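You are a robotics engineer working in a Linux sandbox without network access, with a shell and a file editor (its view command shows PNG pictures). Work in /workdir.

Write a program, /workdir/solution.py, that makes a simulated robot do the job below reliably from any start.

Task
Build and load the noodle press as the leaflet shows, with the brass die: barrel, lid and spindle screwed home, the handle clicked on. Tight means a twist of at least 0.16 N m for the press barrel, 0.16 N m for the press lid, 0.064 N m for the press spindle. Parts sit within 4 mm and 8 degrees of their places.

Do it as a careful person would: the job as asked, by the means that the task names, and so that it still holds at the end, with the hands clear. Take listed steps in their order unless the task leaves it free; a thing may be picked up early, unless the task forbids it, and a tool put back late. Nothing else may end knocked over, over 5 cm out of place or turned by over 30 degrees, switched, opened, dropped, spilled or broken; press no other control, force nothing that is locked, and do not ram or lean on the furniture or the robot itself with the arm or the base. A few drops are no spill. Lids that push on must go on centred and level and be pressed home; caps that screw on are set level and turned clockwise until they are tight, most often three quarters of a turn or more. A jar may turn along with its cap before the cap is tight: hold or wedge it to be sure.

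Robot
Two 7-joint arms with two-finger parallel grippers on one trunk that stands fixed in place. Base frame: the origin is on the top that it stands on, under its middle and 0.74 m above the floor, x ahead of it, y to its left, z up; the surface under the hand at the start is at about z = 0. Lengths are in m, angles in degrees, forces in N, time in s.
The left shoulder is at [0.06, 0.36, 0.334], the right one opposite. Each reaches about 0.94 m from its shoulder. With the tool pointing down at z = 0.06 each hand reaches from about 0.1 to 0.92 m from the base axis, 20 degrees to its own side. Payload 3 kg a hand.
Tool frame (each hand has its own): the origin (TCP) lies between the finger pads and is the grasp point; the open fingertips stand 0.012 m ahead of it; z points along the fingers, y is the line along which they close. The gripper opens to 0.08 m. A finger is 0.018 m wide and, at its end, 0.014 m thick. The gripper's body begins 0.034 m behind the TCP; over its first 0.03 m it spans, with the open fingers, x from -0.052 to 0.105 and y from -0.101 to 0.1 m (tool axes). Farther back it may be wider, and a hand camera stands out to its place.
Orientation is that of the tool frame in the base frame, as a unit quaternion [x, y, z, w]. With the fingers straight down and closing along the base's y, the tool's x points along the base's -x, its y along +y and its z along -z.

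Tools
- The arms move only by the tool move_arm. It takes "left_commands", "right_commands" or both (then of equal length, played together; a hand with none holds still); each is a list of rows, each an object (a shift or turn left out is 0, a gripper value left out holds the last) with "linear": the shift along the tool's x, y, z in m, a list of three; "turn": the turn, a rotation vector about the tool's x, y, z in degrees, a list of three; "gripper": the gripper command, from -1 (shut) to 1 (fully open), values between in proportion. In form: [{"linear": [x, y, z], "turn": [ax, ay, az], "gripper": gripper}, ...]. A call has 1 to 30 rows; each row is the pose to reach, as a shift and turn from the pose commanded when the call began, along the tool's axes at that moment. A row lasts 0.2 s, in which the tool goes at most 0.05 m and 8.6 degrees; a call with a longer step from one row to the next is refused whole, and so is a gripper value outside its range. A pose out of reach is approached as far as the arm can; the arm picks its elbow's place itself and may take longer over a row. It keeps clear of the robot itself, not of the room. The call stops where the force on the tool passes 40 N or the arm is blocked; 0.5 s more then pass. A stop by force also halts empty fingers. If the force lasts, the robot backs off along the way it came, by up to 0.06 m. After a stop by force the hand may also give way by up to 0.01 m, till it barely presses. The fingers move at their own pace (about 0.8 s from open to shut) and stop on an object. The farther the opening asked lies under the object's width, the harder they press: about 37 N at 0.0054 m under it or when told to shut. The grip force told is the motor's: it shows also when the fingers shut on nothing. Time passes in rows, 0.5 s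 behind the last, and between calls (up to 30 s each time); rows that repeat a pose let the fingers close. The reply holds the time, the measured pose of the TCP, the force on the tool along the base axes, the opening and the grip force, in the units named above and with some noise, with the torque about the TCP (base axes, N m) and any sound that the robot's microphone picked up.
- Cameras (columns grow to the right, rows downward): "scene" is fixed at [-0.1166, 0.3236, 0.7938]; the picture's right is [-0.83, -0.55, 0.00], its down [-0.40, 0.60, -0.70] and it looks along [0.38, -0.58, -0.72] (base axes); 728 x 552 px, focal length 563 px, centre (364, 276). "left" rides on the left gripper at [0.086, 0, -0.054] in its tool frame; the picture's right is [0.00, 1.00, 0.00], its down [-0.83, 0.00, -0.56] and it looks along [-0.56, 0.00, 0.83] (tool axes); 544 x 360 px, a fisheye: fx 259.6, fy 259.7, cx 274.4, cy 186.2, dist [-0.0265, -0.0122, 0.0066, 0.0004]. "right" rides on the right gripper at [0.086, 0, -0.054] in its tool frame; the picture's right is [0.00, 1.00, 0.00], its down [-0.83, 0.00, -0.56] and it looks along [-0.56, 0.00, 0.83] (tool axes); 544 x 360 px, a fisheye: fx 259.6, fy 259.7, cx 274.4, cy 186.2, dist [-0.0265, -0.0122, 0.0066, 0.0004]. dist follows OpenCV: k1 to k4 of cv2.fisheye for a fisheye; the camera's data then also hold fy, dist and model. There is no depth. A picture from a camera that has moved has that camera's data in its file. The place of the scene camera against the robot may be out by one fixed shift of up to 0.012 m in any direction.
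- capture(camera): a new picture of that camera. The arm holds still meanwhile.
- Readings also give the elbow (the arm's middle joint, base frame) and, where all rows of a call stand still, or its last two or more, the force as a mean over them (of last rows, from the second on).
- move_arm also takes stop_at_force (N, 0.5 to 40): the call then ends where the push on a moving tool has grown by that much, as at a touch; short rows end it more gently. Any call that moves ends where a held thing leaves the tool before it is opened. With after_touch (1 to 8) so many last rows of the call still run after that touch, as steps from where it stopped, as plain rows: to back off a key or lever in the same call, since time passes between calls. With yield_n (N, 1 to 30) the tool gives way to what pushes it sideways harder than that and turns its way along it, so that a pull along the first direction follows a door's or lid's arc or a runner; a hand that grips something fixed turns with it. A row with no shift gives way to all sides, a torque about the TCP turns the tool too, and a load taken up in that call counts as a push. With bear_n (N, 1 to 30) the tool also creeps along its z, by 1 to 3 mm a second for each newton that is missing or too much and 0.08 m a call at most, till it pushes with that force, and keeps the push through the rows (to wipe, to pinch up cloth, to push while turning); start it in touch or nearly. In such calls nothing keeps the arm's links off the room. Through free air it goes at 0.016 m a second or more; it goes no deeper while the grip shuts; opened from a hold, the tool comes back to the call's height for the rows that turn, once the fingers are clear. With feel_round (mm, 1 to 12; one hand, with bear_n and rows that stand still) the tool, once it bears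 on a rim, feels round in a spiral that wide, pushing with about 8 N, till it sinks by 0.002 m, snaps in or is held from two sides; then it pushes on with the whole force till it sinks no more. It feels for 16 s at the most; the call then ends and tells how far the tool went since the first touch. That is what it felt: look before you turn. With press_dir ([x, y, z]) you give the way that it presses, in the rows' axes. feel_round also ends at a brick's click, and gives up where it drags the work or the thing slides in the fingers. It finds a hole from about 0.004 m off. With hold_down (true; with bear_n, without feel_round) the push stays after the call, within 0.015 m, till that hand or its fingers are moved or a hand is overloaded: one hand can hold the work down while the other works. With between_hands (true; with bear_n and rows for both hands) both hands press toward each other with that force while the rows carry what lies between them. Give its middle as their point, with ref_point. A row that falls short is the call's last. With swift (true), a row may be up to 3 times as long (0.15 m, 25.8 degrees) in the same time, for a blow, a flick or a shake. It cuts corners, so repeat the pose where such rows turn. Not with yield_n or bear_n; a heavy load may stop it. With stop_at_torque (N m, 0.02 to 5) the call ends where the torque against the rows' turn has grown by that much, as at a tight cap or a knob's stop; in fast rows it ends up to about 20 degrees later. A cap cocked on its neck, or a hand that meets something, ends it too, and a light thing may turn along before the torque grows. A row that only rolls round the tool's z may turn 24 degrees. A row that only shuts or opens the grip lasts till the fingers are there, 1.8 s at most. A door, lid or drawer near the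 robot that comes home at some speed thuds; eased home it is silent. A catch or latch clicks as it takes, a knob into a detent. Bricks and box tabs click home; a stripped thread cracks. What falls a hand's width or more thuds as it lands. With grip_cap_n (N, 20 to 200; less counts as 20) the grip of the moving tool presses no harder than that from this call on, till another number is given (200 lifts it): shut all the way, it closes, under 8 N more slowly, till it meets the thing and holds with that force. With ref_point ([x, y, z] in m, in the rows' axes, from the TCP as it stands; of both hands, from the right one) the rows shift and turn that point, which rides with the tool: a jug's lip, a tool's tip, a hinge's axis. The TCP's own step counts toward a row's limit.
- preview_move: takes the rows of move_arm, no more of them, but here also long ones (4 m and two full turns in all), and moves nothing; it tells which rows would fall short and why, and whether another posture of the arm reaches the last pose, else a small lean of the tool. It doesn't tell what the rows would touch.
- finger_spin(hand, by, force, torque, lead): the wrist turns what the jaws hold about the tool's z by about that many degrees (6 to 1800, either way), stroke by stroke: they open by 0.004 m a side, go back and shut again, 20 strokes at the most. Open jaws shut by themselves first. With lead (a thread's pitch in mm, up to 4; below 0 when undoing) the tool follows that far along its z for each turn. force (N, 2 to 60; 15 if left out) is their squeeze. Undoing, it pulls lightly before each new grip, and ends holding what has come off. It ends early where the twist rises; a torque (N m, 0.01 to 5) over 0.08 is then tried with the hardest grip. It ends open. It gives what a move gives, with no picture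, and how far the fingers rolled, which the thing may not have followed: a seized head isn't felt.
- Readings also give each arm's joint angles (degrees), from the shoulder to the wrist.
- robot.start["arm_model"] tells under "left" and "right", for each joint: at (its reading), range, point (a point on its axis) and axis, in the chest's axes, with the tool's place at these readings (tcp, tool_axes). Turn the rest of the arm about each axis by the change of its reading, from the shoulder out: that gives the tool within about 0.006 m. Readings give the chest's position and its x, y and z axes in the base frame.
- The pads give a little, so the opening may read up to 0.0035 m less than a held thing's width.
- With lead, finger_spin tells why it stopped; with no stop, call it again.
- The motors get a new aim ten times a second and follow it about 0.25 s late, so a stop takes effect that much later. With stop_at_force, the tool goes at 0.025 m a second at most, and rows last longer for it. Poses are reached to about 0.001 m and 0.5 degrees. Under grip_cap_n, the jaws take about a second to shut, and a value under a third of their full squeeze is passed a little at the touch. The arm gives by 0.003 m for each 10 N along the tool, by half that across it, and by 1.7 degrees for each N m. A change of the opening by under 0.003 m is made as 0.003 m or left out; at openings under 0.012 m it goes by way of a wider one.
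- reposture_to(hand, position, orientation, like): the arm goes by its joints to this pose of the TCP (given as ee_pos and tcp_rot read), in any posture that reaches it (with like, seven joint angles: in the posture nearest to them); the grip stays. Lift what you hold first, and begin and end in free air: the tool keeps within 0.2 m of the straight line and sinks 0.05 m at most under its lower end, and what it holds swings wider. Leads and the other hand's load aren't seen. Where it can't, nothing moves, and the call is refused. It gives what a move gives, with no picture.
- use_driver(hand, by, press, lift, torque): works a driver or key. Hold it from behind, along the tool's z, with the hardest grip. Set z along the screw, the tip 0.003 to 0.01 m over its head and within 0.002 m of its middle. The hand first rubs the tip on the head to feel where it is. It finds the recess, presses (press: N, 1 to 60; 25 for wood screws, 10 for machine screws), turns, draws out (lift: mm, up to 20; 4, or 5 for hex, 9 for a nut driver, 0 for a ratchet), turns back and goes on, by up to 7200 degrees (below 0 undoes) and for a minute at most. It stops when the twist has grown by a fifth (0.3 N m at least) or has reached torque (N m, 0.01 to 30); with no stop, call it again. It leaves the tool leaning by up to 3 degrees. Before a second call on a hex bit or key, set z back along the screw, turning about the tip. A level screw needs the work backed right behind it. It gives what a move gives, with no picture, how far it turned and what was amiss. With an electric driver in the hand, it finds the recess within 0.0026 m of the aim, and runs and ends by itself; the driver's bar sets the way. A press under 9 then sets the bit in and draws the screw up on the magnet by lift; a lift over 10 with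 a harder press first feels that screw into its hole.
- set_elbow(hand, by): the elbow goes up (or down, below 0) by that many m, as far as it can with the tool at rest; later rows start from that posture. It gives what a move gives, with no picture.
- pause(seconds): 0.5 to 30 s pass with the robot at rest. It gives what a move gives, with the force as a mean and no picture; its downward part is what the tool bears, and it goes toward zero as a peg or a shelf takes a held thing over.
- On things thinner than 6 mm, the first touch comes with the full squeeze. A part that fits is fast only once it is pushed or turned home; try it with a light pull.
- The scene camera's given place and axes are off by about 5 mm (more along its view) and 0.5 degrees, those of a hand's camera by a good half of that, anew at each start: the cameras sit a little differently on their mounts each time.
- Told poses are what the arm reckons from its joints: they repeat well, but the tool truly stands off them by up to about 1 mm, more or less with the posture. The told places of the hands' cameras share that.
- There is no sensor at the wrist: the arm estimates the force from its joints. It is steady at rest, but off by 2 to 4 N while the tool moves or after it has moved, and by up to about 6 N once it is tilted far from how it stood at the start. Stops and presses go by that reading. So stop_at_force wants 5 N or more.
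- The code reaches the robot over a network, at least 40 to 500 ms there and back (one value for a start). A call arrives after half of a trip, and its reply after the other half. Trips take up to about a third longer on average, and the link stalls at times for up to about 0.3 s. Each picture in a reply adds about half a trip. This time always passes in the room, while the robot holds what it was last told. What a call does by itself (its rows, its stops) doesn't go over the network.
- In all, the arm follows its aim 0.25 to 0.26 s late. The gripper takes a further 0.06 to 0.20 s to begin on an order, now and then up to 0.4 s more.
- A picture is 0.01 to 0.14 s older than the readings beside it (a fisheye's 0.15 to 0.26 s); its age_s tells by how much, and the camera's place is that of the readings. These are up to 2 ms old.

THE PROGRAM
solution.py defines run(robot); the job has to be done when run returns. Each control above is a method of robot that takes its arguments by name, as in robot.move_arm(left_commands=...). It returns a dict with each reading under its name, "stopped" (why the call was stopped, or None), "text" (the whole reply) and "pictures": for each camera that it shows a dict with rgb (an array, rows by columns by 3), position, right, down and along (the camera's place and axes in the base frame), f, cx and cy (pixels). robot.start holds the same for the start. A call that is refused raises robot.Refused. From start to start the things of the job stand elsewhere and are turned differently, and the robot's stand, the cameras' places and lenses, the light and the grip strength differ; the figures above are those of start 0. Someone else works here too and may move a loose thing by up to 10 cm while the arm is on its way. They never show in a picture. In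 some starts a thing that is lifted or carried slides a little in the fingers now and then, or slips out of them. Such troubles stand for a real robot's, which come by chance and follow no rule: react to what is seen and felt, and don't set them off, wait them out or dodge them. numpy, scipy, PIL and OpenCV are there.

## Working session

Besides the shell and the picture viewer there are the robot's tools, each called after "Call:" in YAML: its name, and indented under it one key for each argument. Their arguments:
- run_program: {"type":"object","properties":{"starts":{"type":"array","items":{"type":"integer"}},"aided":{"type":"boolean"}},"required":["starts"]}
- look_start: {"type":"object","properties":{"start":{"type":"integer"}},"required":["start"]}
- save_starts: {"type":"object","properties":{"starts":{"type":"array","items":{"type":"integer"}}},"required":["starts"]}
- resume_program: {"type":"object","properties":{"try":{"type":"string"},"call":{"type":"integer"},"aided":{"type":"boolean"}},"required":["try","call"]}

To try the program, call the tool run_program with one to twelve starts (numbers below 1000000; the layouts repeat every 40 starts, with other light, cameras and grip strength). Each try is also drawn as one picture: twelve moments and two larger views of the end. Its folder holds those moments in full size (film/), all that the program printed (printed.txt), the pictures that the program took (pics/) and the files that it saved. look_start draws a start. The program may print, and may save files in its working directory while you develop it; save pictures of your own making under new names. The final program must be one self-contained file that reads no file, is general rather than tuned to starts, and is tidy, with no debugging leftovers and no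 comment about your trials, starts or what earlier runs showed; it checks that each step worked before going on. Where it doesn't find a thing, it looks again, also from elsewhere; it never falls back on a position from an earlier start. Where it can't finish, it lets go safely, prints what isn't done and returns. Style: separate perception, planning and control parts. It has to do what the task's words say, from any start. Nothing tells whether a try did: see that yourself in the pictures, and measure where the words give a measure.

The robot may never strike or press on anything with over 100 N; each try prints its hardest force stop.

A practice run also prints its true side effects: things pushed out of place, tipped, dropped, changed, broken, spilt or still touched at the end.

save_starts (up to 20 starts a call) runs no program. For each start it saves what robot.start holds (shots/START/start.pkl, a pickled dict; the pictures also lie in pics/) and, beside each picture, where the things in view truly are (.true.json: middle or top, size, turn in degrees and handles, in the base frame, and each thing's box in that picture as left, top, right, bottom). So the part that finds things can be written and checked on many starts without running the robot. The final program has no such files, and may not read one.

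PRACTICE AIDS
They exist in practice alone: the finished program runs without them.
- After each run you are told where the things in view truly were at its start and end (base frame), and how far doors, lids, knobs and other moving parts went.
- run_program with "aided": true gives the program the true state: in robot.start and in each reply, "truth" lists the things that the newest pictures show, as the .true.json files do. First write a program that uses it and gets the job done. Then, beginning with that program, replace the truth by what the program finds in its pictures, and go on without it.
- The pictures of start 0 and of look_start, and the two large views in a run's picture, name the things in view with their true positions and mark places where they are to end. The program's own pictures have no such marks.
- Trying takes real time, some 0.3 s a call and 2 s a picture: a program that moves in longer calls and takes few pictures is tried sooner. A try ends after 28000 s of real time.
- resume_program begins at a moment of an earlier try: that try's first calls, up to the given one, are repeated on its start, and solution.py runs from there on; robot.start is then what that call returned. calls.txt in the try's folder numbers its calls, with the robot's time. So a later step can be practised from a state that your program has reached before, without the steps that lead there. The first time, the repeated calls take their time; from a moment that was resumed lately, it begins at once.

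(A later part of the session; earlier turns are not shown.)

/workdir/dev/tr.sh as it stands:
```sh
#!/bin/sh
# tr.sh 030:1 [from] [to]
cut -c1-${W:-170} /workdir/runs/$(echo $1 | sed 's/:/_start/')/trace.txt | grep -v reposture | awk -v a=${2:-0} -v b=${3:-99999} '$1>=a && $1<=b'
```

Call:
resume_program:
  try: "079_start39"
  call: 404
  aided: true

```text
start 39: the program ran to its end; ended at 2349 s after 475 calls; force stops 0; side effects: none; picture: runs/084_start39/film.png
truly, at the start (base frame, m): brass vermicelli die middle [0.393, 0.216, 0.007], turned -84.0 degrees; rice dough roll middle [0.392, 0.432, 0.034], turned 68.0 degrees; press piston middle [0.393, 0.064, 0.012], turned -9.0 degrees; press barrel middle [0.47, 0.308, 0.027], turned -179.0 degrees; press lid middle [0.18, -0.043, 0.019], turned 113.0 degrees; press spindle middle [0.383, -0.043, 0.056], turned -83.0 degrees; press handle middle [0.502, -0.252, 0.012], turned -102.0 degrees; leaflet middle [0.659, 0.196, 0.133], turned -92.0 degrees; spindle block middle [0.383, -0.042, 0.015], turned 97.0 degrees; dough saucer middle [0.392, 0.432, 0.007], turned 68.0 degrees
truly, at the end (base frame, m): brass vermicelli die middle [0.304, 0.143, 0.007], turned -82.0 degrees; rice dough roll middle [0.392, 0.432, 0.034], turned 68.0 degrees; press piston middle [0.393, 0.064, 0.012], turned -9.0 degrees; press barrel middle [0.47, 0.308, 0.027], turned -179.0 degrees; press lid middle [0.18, -0.043, 0.019], turned 113.0 degrees; press spindle middle [0.383, -0.043, 0.056], turned -83.0 degrees; press handle middle [0.502, -0.252, 0.012], turned -102.0 degrees
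Trying again, as the die keeps turning up elsewhere.
Trying again, as the right arm did not get through: the arm fell short.
Trying again, as the right arm did not get through: the arm fell short.
Trying again, as the right arm did not get through: the arm fell short.
Trying again, as the right arm did not get through: the arm fell short.
Trying again, as the die can't be taken where it lies.
Trying again, as the die can't be taken where it lies.
Trying again, as the die can't be taken where it lies.
Trying again, as the die can't be taken where it lies.
Stopped the die could not be fitted
```

```bash
cd /workdir && W=190 dev/tr.sh 084:39 | head -120
```

```text
1003.1 RECOVER die [0.312, 0.132, 0.26]
1020.0  see 1 barrel 0.38 True err [1.0, 0.4, 0.7] tilt 93/93
1020.0  see 1 piston 0.87 True err [0.7, 0.2, 0.0] tilt 0/0
1020.0  see 1 die 0.00 False err [1.5, -0.2, 0.0] tilt 0/0
1035.7  on_press 3 0.20/0.00 moved [1.1, -1.5, 1.1] 4.1 deg err [-2.9, -13.9, 65.9] tilt 4/0 gap 0.0797 
1035.7  on_press 3 0.19/0.00 moved [2.1, -0.1, -3.7] 7.8 deg err [-3.0, -12.4, 75.6] tilt 8/0 gap 0.0797 
1049.7  see 5 die 0.49 True err [2.0, 0.3, 0.0] tilt 0/0
1049.7 FIT die
1049.7  plan die NONE
1049.7  shove die left top [326.6, 172.3, 27.9] [0.0, 65.0, 0.0] lean 59 swing -30 cpu 11.3
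1088.3  on_press 6 0.37/0.85 moved [-1.9, -0.0, 1.1] 0.0 deg err [2.0, 0.3, -2.2] tilt 0/0 gap 0.0796 
1097.6   feel True to 0.0159 at [328.3, 172.1, 27.6]  [-0.1, 0.1, 0.6]
1103.0   wipe [327.4, 236.8, 20.4] [-0.9, -4.5, 6.7]
1121.2  see 8 die 0.36 True err [1.6, -1.2, 0.0] tilt 0/0
1138.6  see 10 die 0.21 True err [20.1, 21.2, 15.0] tilt 90/0
1138.6  plan die NONE
1138.6  shove die left top [335.1, 196.2, 57.9] [5.6, 64.8, 0.0] lean 59 swing -0 cpu 16.7
1164.3  see 11 die 0.43 True err [0.7, 1.0, 0.0] tilt 0/0
1181.8  see 13 piston 0.82 True err [1.0, 0.2, 0.0] tilt 0/0
1181.8  see 13 die 0.00 False err [3.1, -4.3, 0.0] tilt 0/0
1196.1  on_press 15 0.13/0.00 moved [0.8, -0.5, 1.6] 2.2 deg err [-2.2, -10.6, 65.4] tilt 2/0 gap 0.0796 
1196.1  on_press 15 0.11/0.00 moved [-0.0, 1.1, 7.5] 2.5 deg err [-0.8, -11.9, 64.5] tilt 3/0 gap 0.0796 
1213.2  see 17 die 0.10 True err [13.6, 26.4, 15.0] tilt 90/0
1213.2  plan die NONE
1213.2  shove die left top [326.1, 201.5, 57.9] [55.5, 33.8, 0.0] lean 59 swing 60 cpu 16.6
1238.3  see 18 die 0.42 True err [0.5, 1.0, 0.0] tilt 0/0
1256.0  see 20 piston 0.82 True err [1.0, 0.1, 0.0] tilt 0/0
1256.0  see 20 die 0.00 False err [2.4, -4.6, 0.0] tilt 0/0
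1270.4  on_press 22 0.13/0.00 moved [0.4, -0.3, 2.2] 2.1 deg err [-2.3, -11.1, 64.8] tilt 2/0 gap 0.0796 
1270.4  on_press 22 0.09/0.00 moved [-1.8, 3.8, 4.8] 4.3 deg err [1.1, -14.3, 67.1] tilt 4/0 gap 0.0796 
1287.3  see 24 die 0.14 True err [16.2, 23.6, 15.0] tilt 90/0
1287.3  plan die NONE
1287.3  shove die right push [320.0, 237.5, 32.0] [7.1, -34.3, 0.0] lean 20 swing 120 cpu 13.8
1325.0  see 25 die 0.15 True err [9.4, 13.3, 15.0] tilt 90/0
1350.2  see 27 piston 0.88 True err [0.5, 0.3, 0.0] tilt 0/0
1350.2  see 27 die 0.00 False err [8.5, -9.5, 0.0] tilt 0/0
1364.7  on_press 29 0.21/0.00 moved [1.3, -1.3, 1.1] 4.5 deg err [-3.1, -13.8, 65.9] tilt 5/0 gap 0.0177 
1364.7  on_press 29 0.20/0.00 moved [3.1, -1.9, -5.3] 6.6 deg err [-3.8, -14.2, 77.2] tilt 7/0 gap 0.0177 
1378.7  see 31 die 0.50 True err [1.9, 0.6, 0.0] tilt 0/0
1378.7  plan die NONE
1378.7  shove die left top [326.5, 172.6, 27.9] [0.0, 65.0, 0.0] lean 59 swing -30 cpu 11.2
1416.2  on_press 32 0.40/0.85 moved [-1.2, 0.0, 0.7] 0.0 deg err [1.9, 0.6, -1.4] tilt 0/0 gap 0.0796 
1425.8   feel True to 0.0159 at [326.2, 171.6, 28.0]  [-1.6, 0.3, 1.0]
1431.2   wipe [326.5, 235.5, 20.5] [-0.4, -6.3, 9.6]
1449.5  see 34 die 0.41 True err [1.6, -2.3, 0.0] tilt 0/0
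1466.8  see 36 die 0.23 True err [20.3, 20.5, 15.0] tilt 90/0
1466.8  plan die NONE
1466.8  shove die right push [379.4, 196.4, 32.0] [-31.9, -14.3, 0.0] lean 20 swing 210 cpu 14.2
1505.6  see 37 die 0.00 False err [-12.5, -11.3, 0.0] tilt 0/0
1518.0  see 39 piston 0.90 True err [1.1, 0.1, 0.0] tilt 0/0
1518.0  see 39 die 0.00 False err [1.5, -1.0, 0.0] tilt 0/0
1532.4  on_press 41 0.21/0.01 moved [1.8, -2.1, 0.8] 3.5 deg err [-3.5, -15.5, 66.2] tilt 4/0 gap 0.0797 
1532.4  on_press 41 0.20/0.00 moved [3.4, -2.4, -5.3] 6.6 deg err [-3.9, -15.4, 77.3] tilt 7/0 gap 0.0797 
1546.4  see 43 die 0.50 True err [1.8, -0.6, 0.0] tilt 0/0
1546.4 TROUBLE the die keeps turning up elsewhere
1546.4 RECOVER die [0.333, 0.075, 0.115]
1563.7  on_press 45 0.21/0.00 moved [1.7, -2.3, 0.7] 2.9 deg err [-3.4, -15.6, 66.3] tilt 3/0 gap 0.0797 
1563.7  on_press 45 0.19/0.00 moved [2.7, -0.8, -4.3] 8.0 deg err [-3.5, -14.4, 76.3] tilt 8/0 gap 0.0797 
1577.6  see 47 piston 0.88 True err [0.6, 0.2, 0.0] tilt 0/0
1577.6  see 47 die 0.00 False err [-7.2, 1.3, 0.0] tilt 0/0
1592.1  on_press 49 0.21/0.00 moved [1.0, -1.4, 1.0] 4.1 deg err [-2.8, -14.8, 66.0] tilt 4/0 gap 0.0797 
1592.1  on_press 49 0.21/0.00 moved [2.9, -1.8, -5.1] 6.5 deg err [-3.6, -15.0, 77.0] tilt 7/0 gap 0.0797 
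1606.0  see 51 die 0.48 True err [1.9, -0.4, 0.0] tilt 0/0
1606.0  plan die NONE
1606.0  shove die left push [358.1, 182.8, 20.2] [-30.3, -17.5, 0.0] lean 50 swing 210 cpu 10.2
1643.5  on_press 52 0.36/0.88 moved [-0.7, 0.0, 0.6] 0.0 deg err [1.9, -0.4, -0.9] tilt 0/0 gap 0.0794 
1672.8  see 54 piston 0.80 True err [1.0, -0.5, 0.0] tilt 0/0
1672.8  see 54 die 0.00 False err [0.7, -13.5, 0.0] tilt 0/0
1687.0  on_press 56 0.14/0.00 moved [0.8, -0.5, 1.7] 3.5 deg err [7.8, -2.5, 65.3] tilt 3/0 gap 0.0181 
1687.0  on_press 56 0.10/0.00 moved [-2.2, 2.9, 4.3] 5.3 deg err [9.5, -6.8, 67.7] tilt 5/0 gap 0.0181 
1703.9  see 58 die 0.49 True err [1.4, 0.2, 0.0] tilt 0/0
1703.9  plan die NONE
1703.9  shove die right top [281.3, 144.2, 27.9] [-65.0, 0.0, 0.0] lean 59 swing 0 cpu 8.7
1737.9  on_press 59 0.25/0.61 moved [-3.8, 0.0, 2.3] 0.0 deg err [1.4, 0.2, -4.5] tilt 0/0 gap 0.0797 
1737.9  see 59 die 0.23 True err [-0.1, -0.9, 0.0] tilt 0/0
1743.5    TOUCH stopped in row 9 (right hand): the force on the tool changed by as much as was asked; the commanded pose now lies on the row's line, as far along as t [255.9, 145.7, 55.4] [-
1752.7   feel True to 0.0159 at [255.5, 145.9, 21.4]  [0.3, -1.2, 0.7]
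1758.0   wipe [198.4, 146.3, 20.8] [4.9, -0.2, 7.7]
1759.2 TROUBLE the right arm did not get through: the arm fell short
1759.2 RECOVER die [0.198, 0.146, 0.021]
1779.6  on_press 61 0.16/0.00 moved [0.9, -1.1, 1.3] 2.6 deg err [7.7, -5.3, 65.7] tilt 3/0 gap 0.0343 
1779.6  on_press 61 0.12/0.00 moved [-1.2, 2.2, 3.2] 6.2 deg err [8.3, -1.2, 68.8] tilt 6/0 gap 0.0343 
1793.4  see 63 piston 0.79 True err [0.5, 0.5, 0.0] tilt 0/0
1793.4  see 63 die 0.00 False err [4.6, 10.9, 0.0] tilt 0/0
1807.9  on_press 65 0.16/0.00 moved [0.1, 0.5, 2.9] 3.7 deg err [8.0, -3.8, 64.0] tilt 4/0 gap 0.0343 
1807.9  on_press 65 0.11/0.00 moved [-1.2, 3.0, 3.9] 5.7 deg err [8.2, -1.0, 68.0] tilt 6/0 gap 0.0343 
1821.8  see 67 die 0.63 True err [1.8, -0.2, 0.0] tilt 0/0
1821.8  plan die NONE
1821.8  shove die right top [281.6, 143.8, 27.9] [-65.0, 0.0, 0.0] lean 59 swing 0 cpu 8.6
1840.1  on_press 68 0.33/0.67 moved [-4.6, -0.0, 2.7] 0.0 deg err [1.8, -0.2, -5.4] tilt 0/0 gap 0.0800 
1849.4   feel True to 0.0159 at [278.5, 143.3, 27.1]  [-1.0, -0.1, 0.6]
1854.8   wipe [216.2, 143.6, 21.3] [5.8, -0.8, 10.9]
1856.3 TROUBLE the right arm did not get through: the arm fell short
1856.3 RECOVER die [0.2, 0.143, 0.031]
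1876.0  on_press 70 0.18/0.00 moved [0.5, -0.8, 1.3] 3.4 deg err [7.1, -3.9, 65.7] tilt 3/0 gap 0.0338 
1876.0  on_press 70 0.15/0.00 moved [-1.1, 1.6, 1.5] 6.6 deg err [7.1, -0.9, 70.5] tilt 7/0 gap 0.0338 
1889.9  see 72 piston 0.83 True err [0.6, 0.1, 0.0] tilt 0/0
1889.9  see 72 die 0.00 False err [1.9, 11.3, 0.0] tilt 0/0
1904.3  on_press 74 0.18/0.00 moved [-0.6, 0.5, 2.7] 3.9 deg err [7.9, -2.6, 64.3] tilt 4/0 gap 0.0338 
1904.3  on_press 74 0.15/0.00 moved [-1.4, 1.7, 1.6] 6.6 deg err [7.5, -0.7, 70.3] tilt 7/0 gap 0.0338 
1918.5  see 76 die 0.64 True err [1.3, 0.5, 0.0] tilt 0/0
1918.5  plan die NONE
1918.5  shove die right top [282.2, 143.5, 27.9] [-30.3, -17.5, 0.0] lean 59 swing -30 cpu 8.6
1936.6  on_press 77 0.28/0.63 moved [-4.0, 0.0, 2.4] 0.0 deg err [1.3, 0.5, -4.7] tilt 0/0 gap 0.0800 
1942.1    TOUCH stopped in row 10 (right hand): the force on the tool changed by as much as was asked; the commanded pose now lies on the row's line, as far along as  [255.8, 143.9, 51.6] [-
1950.9   feel True to 0.0159 at [256.3, 143.8, 21.2]  [-0.9, -1.1, -0.7]
1956.2   wipe [228.5, 127.6, 20.6] [3.3, 3.1, 7.1]
1957.8 TROUBLE the right arm did not get through: the arm fell short
1957.8 RECOVER die [0.204, 0.126, 0.035]
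1977.6  on_press 79 0.17/0.00 moved [-0.3, 0.1, 2.3] 4.5 deg err [7.8, -3.0, 64.6] tilt 5/0 gap 0.0341 
1977.6  on_press 79 0.16/0.00 moved [-1.2, 1.4, 1.7] 5.8 deg err [7.4, -1.0, 70.3] tilt 6/0 gap 0.0341 
1991.5  see 81 piston 0.84 True err [0.4, 0.2, 0.0] tilt 0/0
1991.5  see 81 die 0.00 False err [1.0, 11.6, 0.0] tilt 0/0
2006.1  on_press 83 0.18/0.00 moved [0.1, -0.8, 1.6] 4.4 deg err [7.7, -3.8, 65.4] tilt 4/0 gap 0.0341 
2006.1  on_press 83 0.14/0.00 moved [-1.1, 1.5, 1.5] 4.8 deg err [7.3, -1.0, 70.5] tilt 5/0 gap 0.0341 
2020.2  see 85 die 0.64 True err [1.0, 0.5, 0.0] tilt 0/0
2020.2  plan die NONE
2020.2  shove die right top [281.9, 143.5, 27.9] [-30.3, -17.5, 0.0] lean 59 swing -30 cpu 9.1
2039.0  on_press 86 0.26/0.64 moved [-3.8, 0.0, 2.3] 0.0 deg err [1.0, 0.5, -4.4] tilt 0/0 gap 0.0796 
2044.4    TOUCH stopped in row 10 (right hand): the force on the tool changed by as much as was asked; the commanded pose now lies on the row's line, as far along as  [255.9, 143.9, 52.8] [-
```

```bash
cd /workdir && wc -l src/*.py && cat src/e_job.py
```

```text
   313 src/a_base.py
   278 src/b1_view.py
   368 src/b2_find.py
   655 src/c_plan.py
   334 src/d_control.py
   502 src/e_job.py
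  2450 total

# =============================================================================================
# The job
# =============================================================================================

class Lookout:
    """Takes the cameras where they are needed, and keeps the scene up to date."""

    MOST_LEAN = 3.0
    SWEEPS = ((0.35, 0), (0.45, 40), (0.38, -40))

    def __init__(self, scene, planner, mover):
        self.scene, self.planner, self.mover = scene, planner, mover
        self.finder = Finder(scene)
        self.elusive = set()   # the parts that have proved hard to see

    def view_from(self, arm, pose):
        self.mover.travel(arm, pose)
        return arm.view()

    def accept(self, name, sighting):
        """Note a sighting if it is good enough."""
        if sighting.score < (KINDS[name].faintest if name in self.elusive else KINDS[name].least):
            return False
        self.scene.things[name] = sighting.pose
        clutter = self.scene.clutter
        if clutter and clutter.clearance(foot_of(name, sighting.pose)) < 0:
            self.scene.clutter = clutter.without(cones_of(name, sighting.pose))
        return True

    def spot(self, name, chart, expected=None):
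        """Look for a part on a chart, and for what it stands in.  Returns whether it was found."""
        if name in CARRIERS:
            carrier = CARRIERS[name][0]
            self.accept(carrier, self.finder.find(carrier, chart, self.scene.things.get(carrier)))
        return self.accept(name, self.finder.find(name, chart, expected))

    def sweep(self, ahead, swing):
        """Views of the whole table, half of them by each hand."""
        views = []
        for arm in self.mover.ready_first:
            own = [self.view_from(arm, frame((ahead, arm.side * y, 0.36),
                                             hand_axes((swing - 90) * arm.side, -21)))
                   for y in (-0.04, 0.14, 0.32, 0.5)]
            arm.eye.wood = wood_tone(own)
            views += own
        return views

    def survey(self):
        """Find everything on the table, and learn how each camera sits on its hand."""
        views = []
        for sweep in self.SWEEPS:
            views += self.sweep(*sweep)
            chart = Chart(views)
            if all([self.accept(name, self.finder.find(name, chart))
                    for name in KINDS if name not in self.scene.things]):
                break
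        if "stand" not in self.scene.things:
            raise Trouble("the stand is not to be seen")
        known = self.scene.fixed + self.scene.guards + self.scene.cones(KINDS)
        self.scene.clutter = Clutter(chart, known)
        self.calibrate()
        for name, pose in list(self.scene.things.items()):
            if name != "stand":
                self.accept(name, self.finder.settle(name, pose, views))

    def calibrate(self):
        neck, views = apply(self.scene.things["stand"], 0.06 * UP), []
        for arm in self.mover.ready_first:
            for swing, reach in ((-90, 0.155), (0, 0.155), (0, 0.22), (90, 0.155), (45, 0.29)):
                pose = self.planner.viewpoint(arm, neck, reach, swing - 90 * arm.side)
                if pose is not None:
                    views.append(self.view_from(arm, pose))
        self.scene.things["stand"], support = calibrate(self.scene.things["stand"], views)
        if support < 0.3:
            raise Trouble("the cameras can't make out the stand")

    def views_of(self, place, reach, lean):
        """Views of a place from two sides, by the hand that is already out if it can."""
        for arm in self.mover.ready_first:
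            poses = [self.planner.viewpoint(arm, place, reach, swing - 60 * arm.side, lean, 45)
                     for swing in (-50, 50)]
            if all(pose is not None for pose in poses):
                return [self.view_from(arm, pose) for pose in poses]
        return []

    def review(self, chart, near, sought):
        """Look again for the loose things around a place; the sought part may have pushed them."""
        for name in KINDS:
            pose = self.scene.things.get(name)
            if name in (sought, *self.scene.press) or pose is None:
                continue
            if np.linalg.norm((middle_of(name, pose) - near)[:2]) < 0.17:
                sighting = Finder(self.scene.without(sought)).find(name, chart, pose)
                if sighting.score > KINDS[name].lookalike:
                    self.accept(name, sighting)

    def search(self, name, near=None, expected=None):
        """Find a part that is not where it was thought to be, first nearby and then everywhere."""
        views = [] if near is None else self.views_of((*near[:2], 0.0), 0.35, -20)
        if views:
            chart = Chart(views, near, (0.2, 0.2))
            self.review(chart, near, name)
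            if self.spot(name, chart, expected):
                if self.scene.over_press(self.scene.things[name], 0.05):
                    self.search_beneath(name)
                return
        if near is not None and self.search_press(name) or self.search_beneath(name):
            return
        for sweep in self.SWEEPS:
            views += self.sweep(*sweep)
            if self.spot(name, Chart(views)):
                return
        self.elusive.add(name)
        raise Trouble(f"the {name} is not to be seen")

    def search_beneath(self, name):
        """Look for a part under the stand, from low down."""
        foot = self.scene.on_axis(0.0)[:3, 3]
        views = self.views_of(foot, 0.22, 15)
        return bool(views) and self.accept(
            name, self.finder.find(name, Chart(views, foot, (0.08, 0.08))))

    def search_press(self, name):
        """Look for a part on the press, in its place or caught on the rim."""
        part = PARTS[name]
        poses = [self.scene.on_axis(height, HANDLE_YAW) for height in (part.home, part.rim)]
        views = self.views_of(middle_of(name, poses[1]), 0.2, 0)
        if not views:
            return False
        best = max((self.finder.on_press(name, pose, views) for pose in poses),
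                   key=lambda sighting: sighting.score)
        if name == "dough" and best.score < 0.2 and self.finder.loaded(views[0]):
            best = Sighting(poses[0], 1.0)
        if best.score < 0.2:
            return False
        self.scene.things[name] = best.pose
        if (best.pose[2, 3] < (part.rim + part.seat) / 2 + 0.001
                and (name != "barrel" or tilt_of(best.pose) < self.MOST_LEAN)):
            self.scene.mount(name, best.pose)
        return True

    def confirm(self, arm, name):
        """Look closely for a part where it was last seen.  Returns whether it is still there; if
        not, it is searched for."""
        before, views = self.scene.things[name], [arm.view()]
        if self.scene.over_press(before):
            if self.finder.on_press(name, before, views).support > 0.25:
                return True
        seen = self.spot(name, Chart(views, middle_of(name, before), (0.12, 0.12)), before)
        now = self.scene.things[name]
        if seen and np.linalg.norm(middle_of(name, now) - middle_of(name, before)) < 0.015:
            return True
        self.search(name, middle_of(name, now), now if seen else None)
        return False

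    def askew(self, arm, name):
        """Whether the hand's camera shows a tall part leaning on its seat on the press."""
        sighting = self.finder.leaning(name, arm.view())
        return sighting.support < 0.2 or tilt_of(sighting.pose) > self.MOST_LEAN

    def at_home(self, arm, name):
        """Whether a part is all the way down in its place on the press, as the hand over it sees
        it; where that view leaves doubt, the part is looked at from two sides."""
        view = arm.view()
        if name == "dough":
            return self.finder.loaded(view)
        home = self.scene.on_axis(PARTS[name].home, heading(self.scene.things[name][:3, 0]))
        sighting = self.finder.on_press(name, home, [view])
        if sighting.support < 0.25:
            views = self.views_of(middle_of(name, home), 0.2, 0)
            sighting = self.finder.on_press(name, home, views or [view])
        return sighting.support > 0.25 and abs(sighting.pose[2, 3] - home[2, 3]) < 0.003


class Handler:
    """Picks parts up, carries them and sets them down."""

    OFFSETS = [np.zeros(3)] + [radius * level(first + angle)
                               for radius, first in ((0.0018, 0), (0.0032, 30))
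                               for angle in (0, 180, 60, 240, 120, 300)]

    def __init__(self, scene, planner, mover, lookout):
        self.scene, self.planner, self.mover, self.lookout = scene, planner, mover, lookout
        self.finder = lookout.finder

    def bring(self, name):
        """Take a part to its place on the press, by way of the table if it has to be regripped."""
        for _ in range(5):
            transfer = self.take(name)
            arm, goal = transfer.grasp.arm, transfer.goal
            if transfer.rest is None:
                self.set_in(arm, goal)
                return
            self.lay_down(arm, goal)
            self.lookout.search(name, goal[:3, 3], transfer.rest)
        raise Trouble(f"the {name} could not be turned upright")

    def take(self, name):
        """Look closely at a part and pick it up.  Returns the transfer that this begins."""
        if name not in self.scene.things:
            self.lookout.search(name)
        for _ in range(6):
            if name in self.scene.press:
                raise Trouble(f"the {name} has turned up on the press")
            transfer = self.planner.transfer(name)
            if transfer is None:
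                self.shove(name)
                continue
            if self.approach(transfer.grasp):
                self.close_on(transfer.grasp)
                return transfer
        self.lookout.elusive.add(name)
        raise Trouble(f"the {name} keeps turning up elsewhere")

    def approach(self, grasp):
        """Hover over a part and look again.  Returns whether the grasp, slightly corrected, still
        holds good."""
        arm, name, planned = grasp.arm, grasp.name, grasp.tool
        self.planner.failures.append(planned)
        self.mover.travel(arm, shifted(planned, Planner.HOVER * UP))
        if not self.lookout.confirm(arm, name):
            return False
        grasp.tool = self.scene.things[name] @ np.linalg.inv(grasp.in_hand)
        if not self.planner.allows(grasp, planned):
            self.planner.failures.pop()
            return False
        return arm.reaches([grasp.tool, shifted(grasp.tool, (Planner.HOVER + 0.02) * UP)])

    def shove(self, name):
        """Shift a part that the fingers can't get around out into the open."""
        shove = self.planner.shove(name)
        arm, tool, place = shove.arm, shove.tool, middle_of(name, self.scene.things[name])
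        back = -Planner.HOVER * tool[:3, 2]
        self.mover.travel(arm, shifted(tool, back + 0.012 * UP))
        arm.open_to(0.08)
        if not self.lookout.confirm(arm, name):
            return
        arm.open_to(Planner.SHOVE_OPENING)
        if shove.on_top:
            arm.ease(shifted(tool, 0.007 * UP))
            if arm.feel(tool[2, 3] - 0.012, 5):
                arm.wipe(shove.shift, 4 if name == "dough" else 9)
        elif arm.ease(tool):
            arm.ease(shifted(tool, shove.shift))
            arm.move(shifted(arm.aim, -0.005 * unit(shove.shift)))
        arm.move(shifted(arm.aim, back + 0.012 * UP), 0.02)
        self.lookout.search(name, place + shove.shift)

    def close_on(self, grasp):
        """Go down around a part, grip it, see that it sits between the fingers, and lift it."""
        arm, name, pose = grasp.arm, grasp.name, self.scene.things[grasp.name]
        arm.open_to(grasp.opening)
        arm.descend(grasp.tool)
        width, squeeze = grasp.width, 0.0023 + 0.0003 * len(self.planner.failures)
        if not (arm.grip_softly(width, squeeze) if name == "dough" else arm.grip(width)):
            raise Trouble(f"the fingers did not get hold of the {name}")
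        closing = grasp.tool[:3, 1]
        pose = shifted(pose, (arm.pose - grasp.tool)[:3, 3] @ closing * closing)
        tcp, square = arm.pose[:3, 3], unit(np.cross(closing, pose[:3, 2]))
        if pose[2, 2] > 0.9:   # the flat pads straighten a part that leans toward one of them
            pose = frame(tcp, turn(square, np.degrees(closing @ pose[:3, 2]))) @ frame(-tcp) @ pose
        grasp.view = arm.view()
        if name != "dough" and not self.scene.over_press(pose):
            sighting = self.finder.gripped(name, pose, grasp.view)
            if sighting.support < 0.15 or distance(sighting.pose, pose) > 0.0045:
                raise Trouble(f"the {name} does not sit between the fingers as it should")
        grasp.in_hand, arm.grasp = np.linalg.inv(arm.pose) @ pose, grasp
        arm.rise(0.04)

    def carry(self, arm, goal):
        """Take the held part to a pose.  Returns how it sits in the fingers there."""
        grasp = arm.grasp
        self.mover.travel(arm, goal @ np.linalg.inv(grasp.in_hand))
        self.planner.failures.clear()
        return self.seating(arm)

    def seating(self, arm):
        """The held part's pose in the tool's frame, allowing for how it has slid since the grip."""
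        grasp, view = arm.grasp, arm.view()
        slide = self.finder.slide(grasp.name, grasp.in_hand, grasp.view, view)
        if slide.support < 0.08:
            raise Trouble(f"the {grasp.name} has shifted too far in the fingers")
        in_hand = grasp.in_hand if alike(slide.pose, grasp.in_hand, 0.0008, 1.5) else slide.pose
        if grasp.name == "spindle":
            hanging = self.finder.hanging("spindle", arm.pose @ in_hand, view)
            if hanging.support > 0.25 and angle_between(hanging.pose, arm.pose @ in_hand) > 4.5:
                return np.linalg.inv(arm.pose) @ hanging.pose
        return in_hand

    def lay_down(self, arm, goal):
        grasp = arm.grasp
        tool = goal @ np.linalg.inv(self.carry(arm, shifted(goal, 0.04 * UP)))
        arm.move(shifted(tool, 0.01 * UP), 0.01)
        arm.feel(tool[2, 3] - (0 if grasp.name == "dough" else 0.001), 6)
        arm.release(grasp.opening, Planner.HOVER)

    def set_in(self, arm, goal):
        """Lower the held part into its place, feeling for it if it catches on the rim."""
        name, part = arm.grasp.name, PARTS[arm.grasp.name]
        depth = part.rim - part.seat
        beyond = 0 if name in ("dough", "piston") else 0.006
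        headroom = 0.02 + (STUB_SLIDE if name == "spindle" else 0)
        in_hand = self.carry(arm, shifted(goal, (depth + headroom) * UP))
        for offset in self.OFFSETS:
            seated = shifted(goal, offset) @ np.linalg.inv(in_hand)
            above = shifted(seated, (depth + 0.004) * UP)
            arm.move_exactly(above)
            arm.feel(seated[2, 3] - beyond, part.push)
            if name == "spindle":
                entered = self.start_thread(arm, above, in_hand)
            else:
                inside = seated[2, 3] + min(depth - 0.002, 0.006)
                if arm.pose[2, 3] > inside and name != "dough" and not offset.any():
                    arm.feel_round(part.push)
                entered = arm.pose[2, 3] < inside
            if entered:
                self.scene.mount(name, goal)
                arm.release(arm.grasp.width + 0.012, 0.05)
                return
            arm.move(shifted(above, 0.012 * UP), 0.01)
            in_hand = self.seating(arm)
        raise Trouble(f"the {name} does not go into its place")

    def start_thread(self, arm, above, in_hand):
        """Turn the spindle by hand, and try with a light pull whether its thread has caught."""
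        arm.orbit((arm.pose @ in_hand)[:3, 3], STARTING_TURN, 5)
        if arm.tug():
            return True
        arm.rise(0.015)
        self.mover.travel(arm, shifted(above, 0.012 * UP))
        return False

    def let_go(self, arm):
        """Put down whatever the hand holds, by feel, and lift the hand clear."""
        grasp = arm.grasp
        if grasp and arm.holds():
            arm.back_off(0.02)
            goal, beyond = self.scene.things[grasp.name], 0.0
            if grasp.name == "spindle":
                way = self.planner.way_down(grasp)
                goal, beyond, self.scene.things[grasp.name] = way.goal, 0.02, way.rest
            tool = goal @ np.linalg.inv(grasp.in_hand)
            self.mover.travel(arm, shifted(tool, 0.04 * UP))
            arm.feel(tool[2, 3] - beyond, 6, step=0.003)
        arm.open_to(arm.gap + 0.016)
        arm.back_off(np.clip(0.36 - arm.aim[2, 3], 0, Planner.HOVER))


class Job:
    """Builds the press, part by part, and checks every step."""

    ATTEMPTS = 9

    def __init__(self, robot):
        self.link = Link(robot)
        self.arms = [Arm(self.link, name) for name in ("left", "right")]
        self.scene = Scene([arm.kinematics.shoulder for arm in self.arms])
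        self.planner = Planner(self.scene, self.arms)
        self.mover = Mover(self.planner, self.arms)
        self.lookout = Lookout(self.scene, self.planner, self.mover)
        self.handler = Handler(self.scene, self.planner, self.mover, self.lookout)

    def run(self):
        missing = list(PARTS)
        try:
            for arm in self.arms:
                arm.open_to(0.08)
                arm.rise(max(0.36 - arm.aim[2, 3], 0))
            self.lookout.survey()
            while missing:
                self.fit(missing[0])
                del missing[0]
        except Exception as trouble:   # whatever it is, the hands have to come clear
            print(f"Stopped, as {trouble}.")
        self.withdraw()
        print(f"Not fitted: {', '.join(missing)}." if missing else "The press is built and loaded.")

    def withdraw(self):
        for arm in self.arms:
            try:
                if not arm.parked:
                    self.handler.let_go(arm)
                    self.mover.park(arm)
            except Trouble as trouble:
                print(f"The {arm.name} arm stays where it is, as {trouble}.")

    def fit(self, name):
        for attempt in range(self.ATTEMPTS):
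            try:
                if attempt:
                    self.recover(name)
                if name not in self.scene.press:
                    self.handler.bring(name)
                self.secure(name)
                return
            except Trouble as trouble:
                print(f"Trying again, as {trouble}.")
        raise Trouble(f"the {name} could not be fitted")

    def recover(self, name):
        """Free the hand, and find out where the part is now."""
        arm = self.mover.ready_first[0]
        lost_at = arm.pose if arm.grasp and not arm.holds() else None
        if not arm.parked:
            self.handler.let_go(arm)
        last = self.scene.things.get(name) if lost_at is None else lost_at
        if name in self.scene.press:
            self.scene.press.remove(name)
        if last is not None and self.scene.over_press(last) and self.lookout.search_press(name):
            return
        self.lookout.search(name, None if last is None else last[:3, 3])

    def secure(self, name):
        """Make a part that has been set in fast, and see that it is home."""
        if PARTS[name].pitch:
            self.screw_home(name)
        elif name == "handle":
            self.click_on()
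        elif name == "die":
            self.tamp(name)
        if not self.lookout.at_home(self.look_down_on(name), name):
            if PARTS[name].pitch:
                self.unscrew(name)
            elif name == "piston":
                self.tamp(name)
            raise Trouble(f"the {name} is not all the way home")
        self.scene.things[name][2, 3] = PARTS[name].home

    def look_down_on(self, name):
        """An arm whose camera is over a part on the press."""
        arm = self.mover.ready_first[0]
        if not self.scene.over_press(arm.aim) or tilt_of(arm.aim) < 140:
            arm, tool = self.planner.from_above(name, self.mover.ready_first)
            self.mover.travel(arm, shifted(tool, 0.05 * UP))
        return arm

    def reach_around(self, name):
        """Put a hand's open fingers around a part that sits on the press.  Returns the arm."""
        arm, tool = self.planner.from_above(name, self.mover.ready_first)
        self.mover.travel(arm, shifted(tool, 0.05 * UP))
        if name == "barrel" and self.lookout.askew(arm, name):
            raise Trouble("the barrel stands askew on the stand")
        arm.open_to(PARTS[name].width + 0.028)
        arm.descend(tool)
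        return arm

    def tamp(self, name):
        """Push a part that may stick in its seat down with the fingertips."""
        part = PARTS[name]
        arm, tool = self.planner.from_above(name, self.mover.ready_first)
        self.mover.travel(arm, shifted(tool, 0.05 * UP))
        arm.open_to(Planner.SHOVE_OPENING)
        down = part.seat + KINDS[name].height + FINGERTIP
        arm.feel(down - 0.003 * (name == "die"), part.push)
        if name == "die" and arm.pose[2, 3] > down + 0.0018:
            arm.feel_round(part.push)
        proud = arm.pose[2, 3] > down + 0.0018
        arm.rise(0.03)
        arm.open_to(part.width + 0.012)
        if proud:
            raise Trouble(f"the {name} stands proud of its seat")

    def leave(self, arm, name):
        arm.release(PARTS[name].width + 0.016, 0.05)

    def screw_home(self, name):
        part, arm = PARTS[name], self.reach_around(name)
        tight = any(arm.spin(0.43 * part.thread, part.pitch, part.torque) for _ in range(3))
        self.leave(arm, name)
        if not tight:
            raise Trouble(f"the {name} does not get tight")

    def unscrew(self, name):
        """Back a part off that has jammed on its thread, and leave it level on its seat."""
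        part, arm = PARTS[name], self.reach_around(name)
        arm.spin(-part.thread, -part.pitch, 2 * part.torque)
        arm.feel(arm.aim[2, 3] - 0.006, part.push)
        self.leave(arm, name)

    def click_on(self):
        """Turn the handle crosswise, press it down, and try it with a light pull."""
        part, pose = PARTS["handle"], self.scene.things["handle"]
        arm = self.reach_around("handle")
        if not arm.grip(part.width):
            raise Trouble("the fingers did not get hold of the handle")
        sighting = self.lookout.finder.on_press("handle", pose, [arm.view()])
        bar = (sighting.pose if sighting.support > 0.25 else pose)[:3, 0]
        swing = wrap(HANDLE_YAW - heading(bar), 180)
        arm.move(frame(arm.aim[:3, 3], turn(UP, swing) @ arm.aim[:3, :3]))
        pose[:3, :3] = turn(UP, HANDLE_YAW)
        start = arm.aim
        arm.feel(start[2, 3] - 0.02, 32)
        arm.move(shifted(start, (arm.pose[2, 3] - start[2, 3]) * UP))
        fast = arm.tug()
        self.leave(arm, "handle")
        if not fast:
            raise Trouble("the handle did not click on")


def run(robot):
    Job(robot).run()
```

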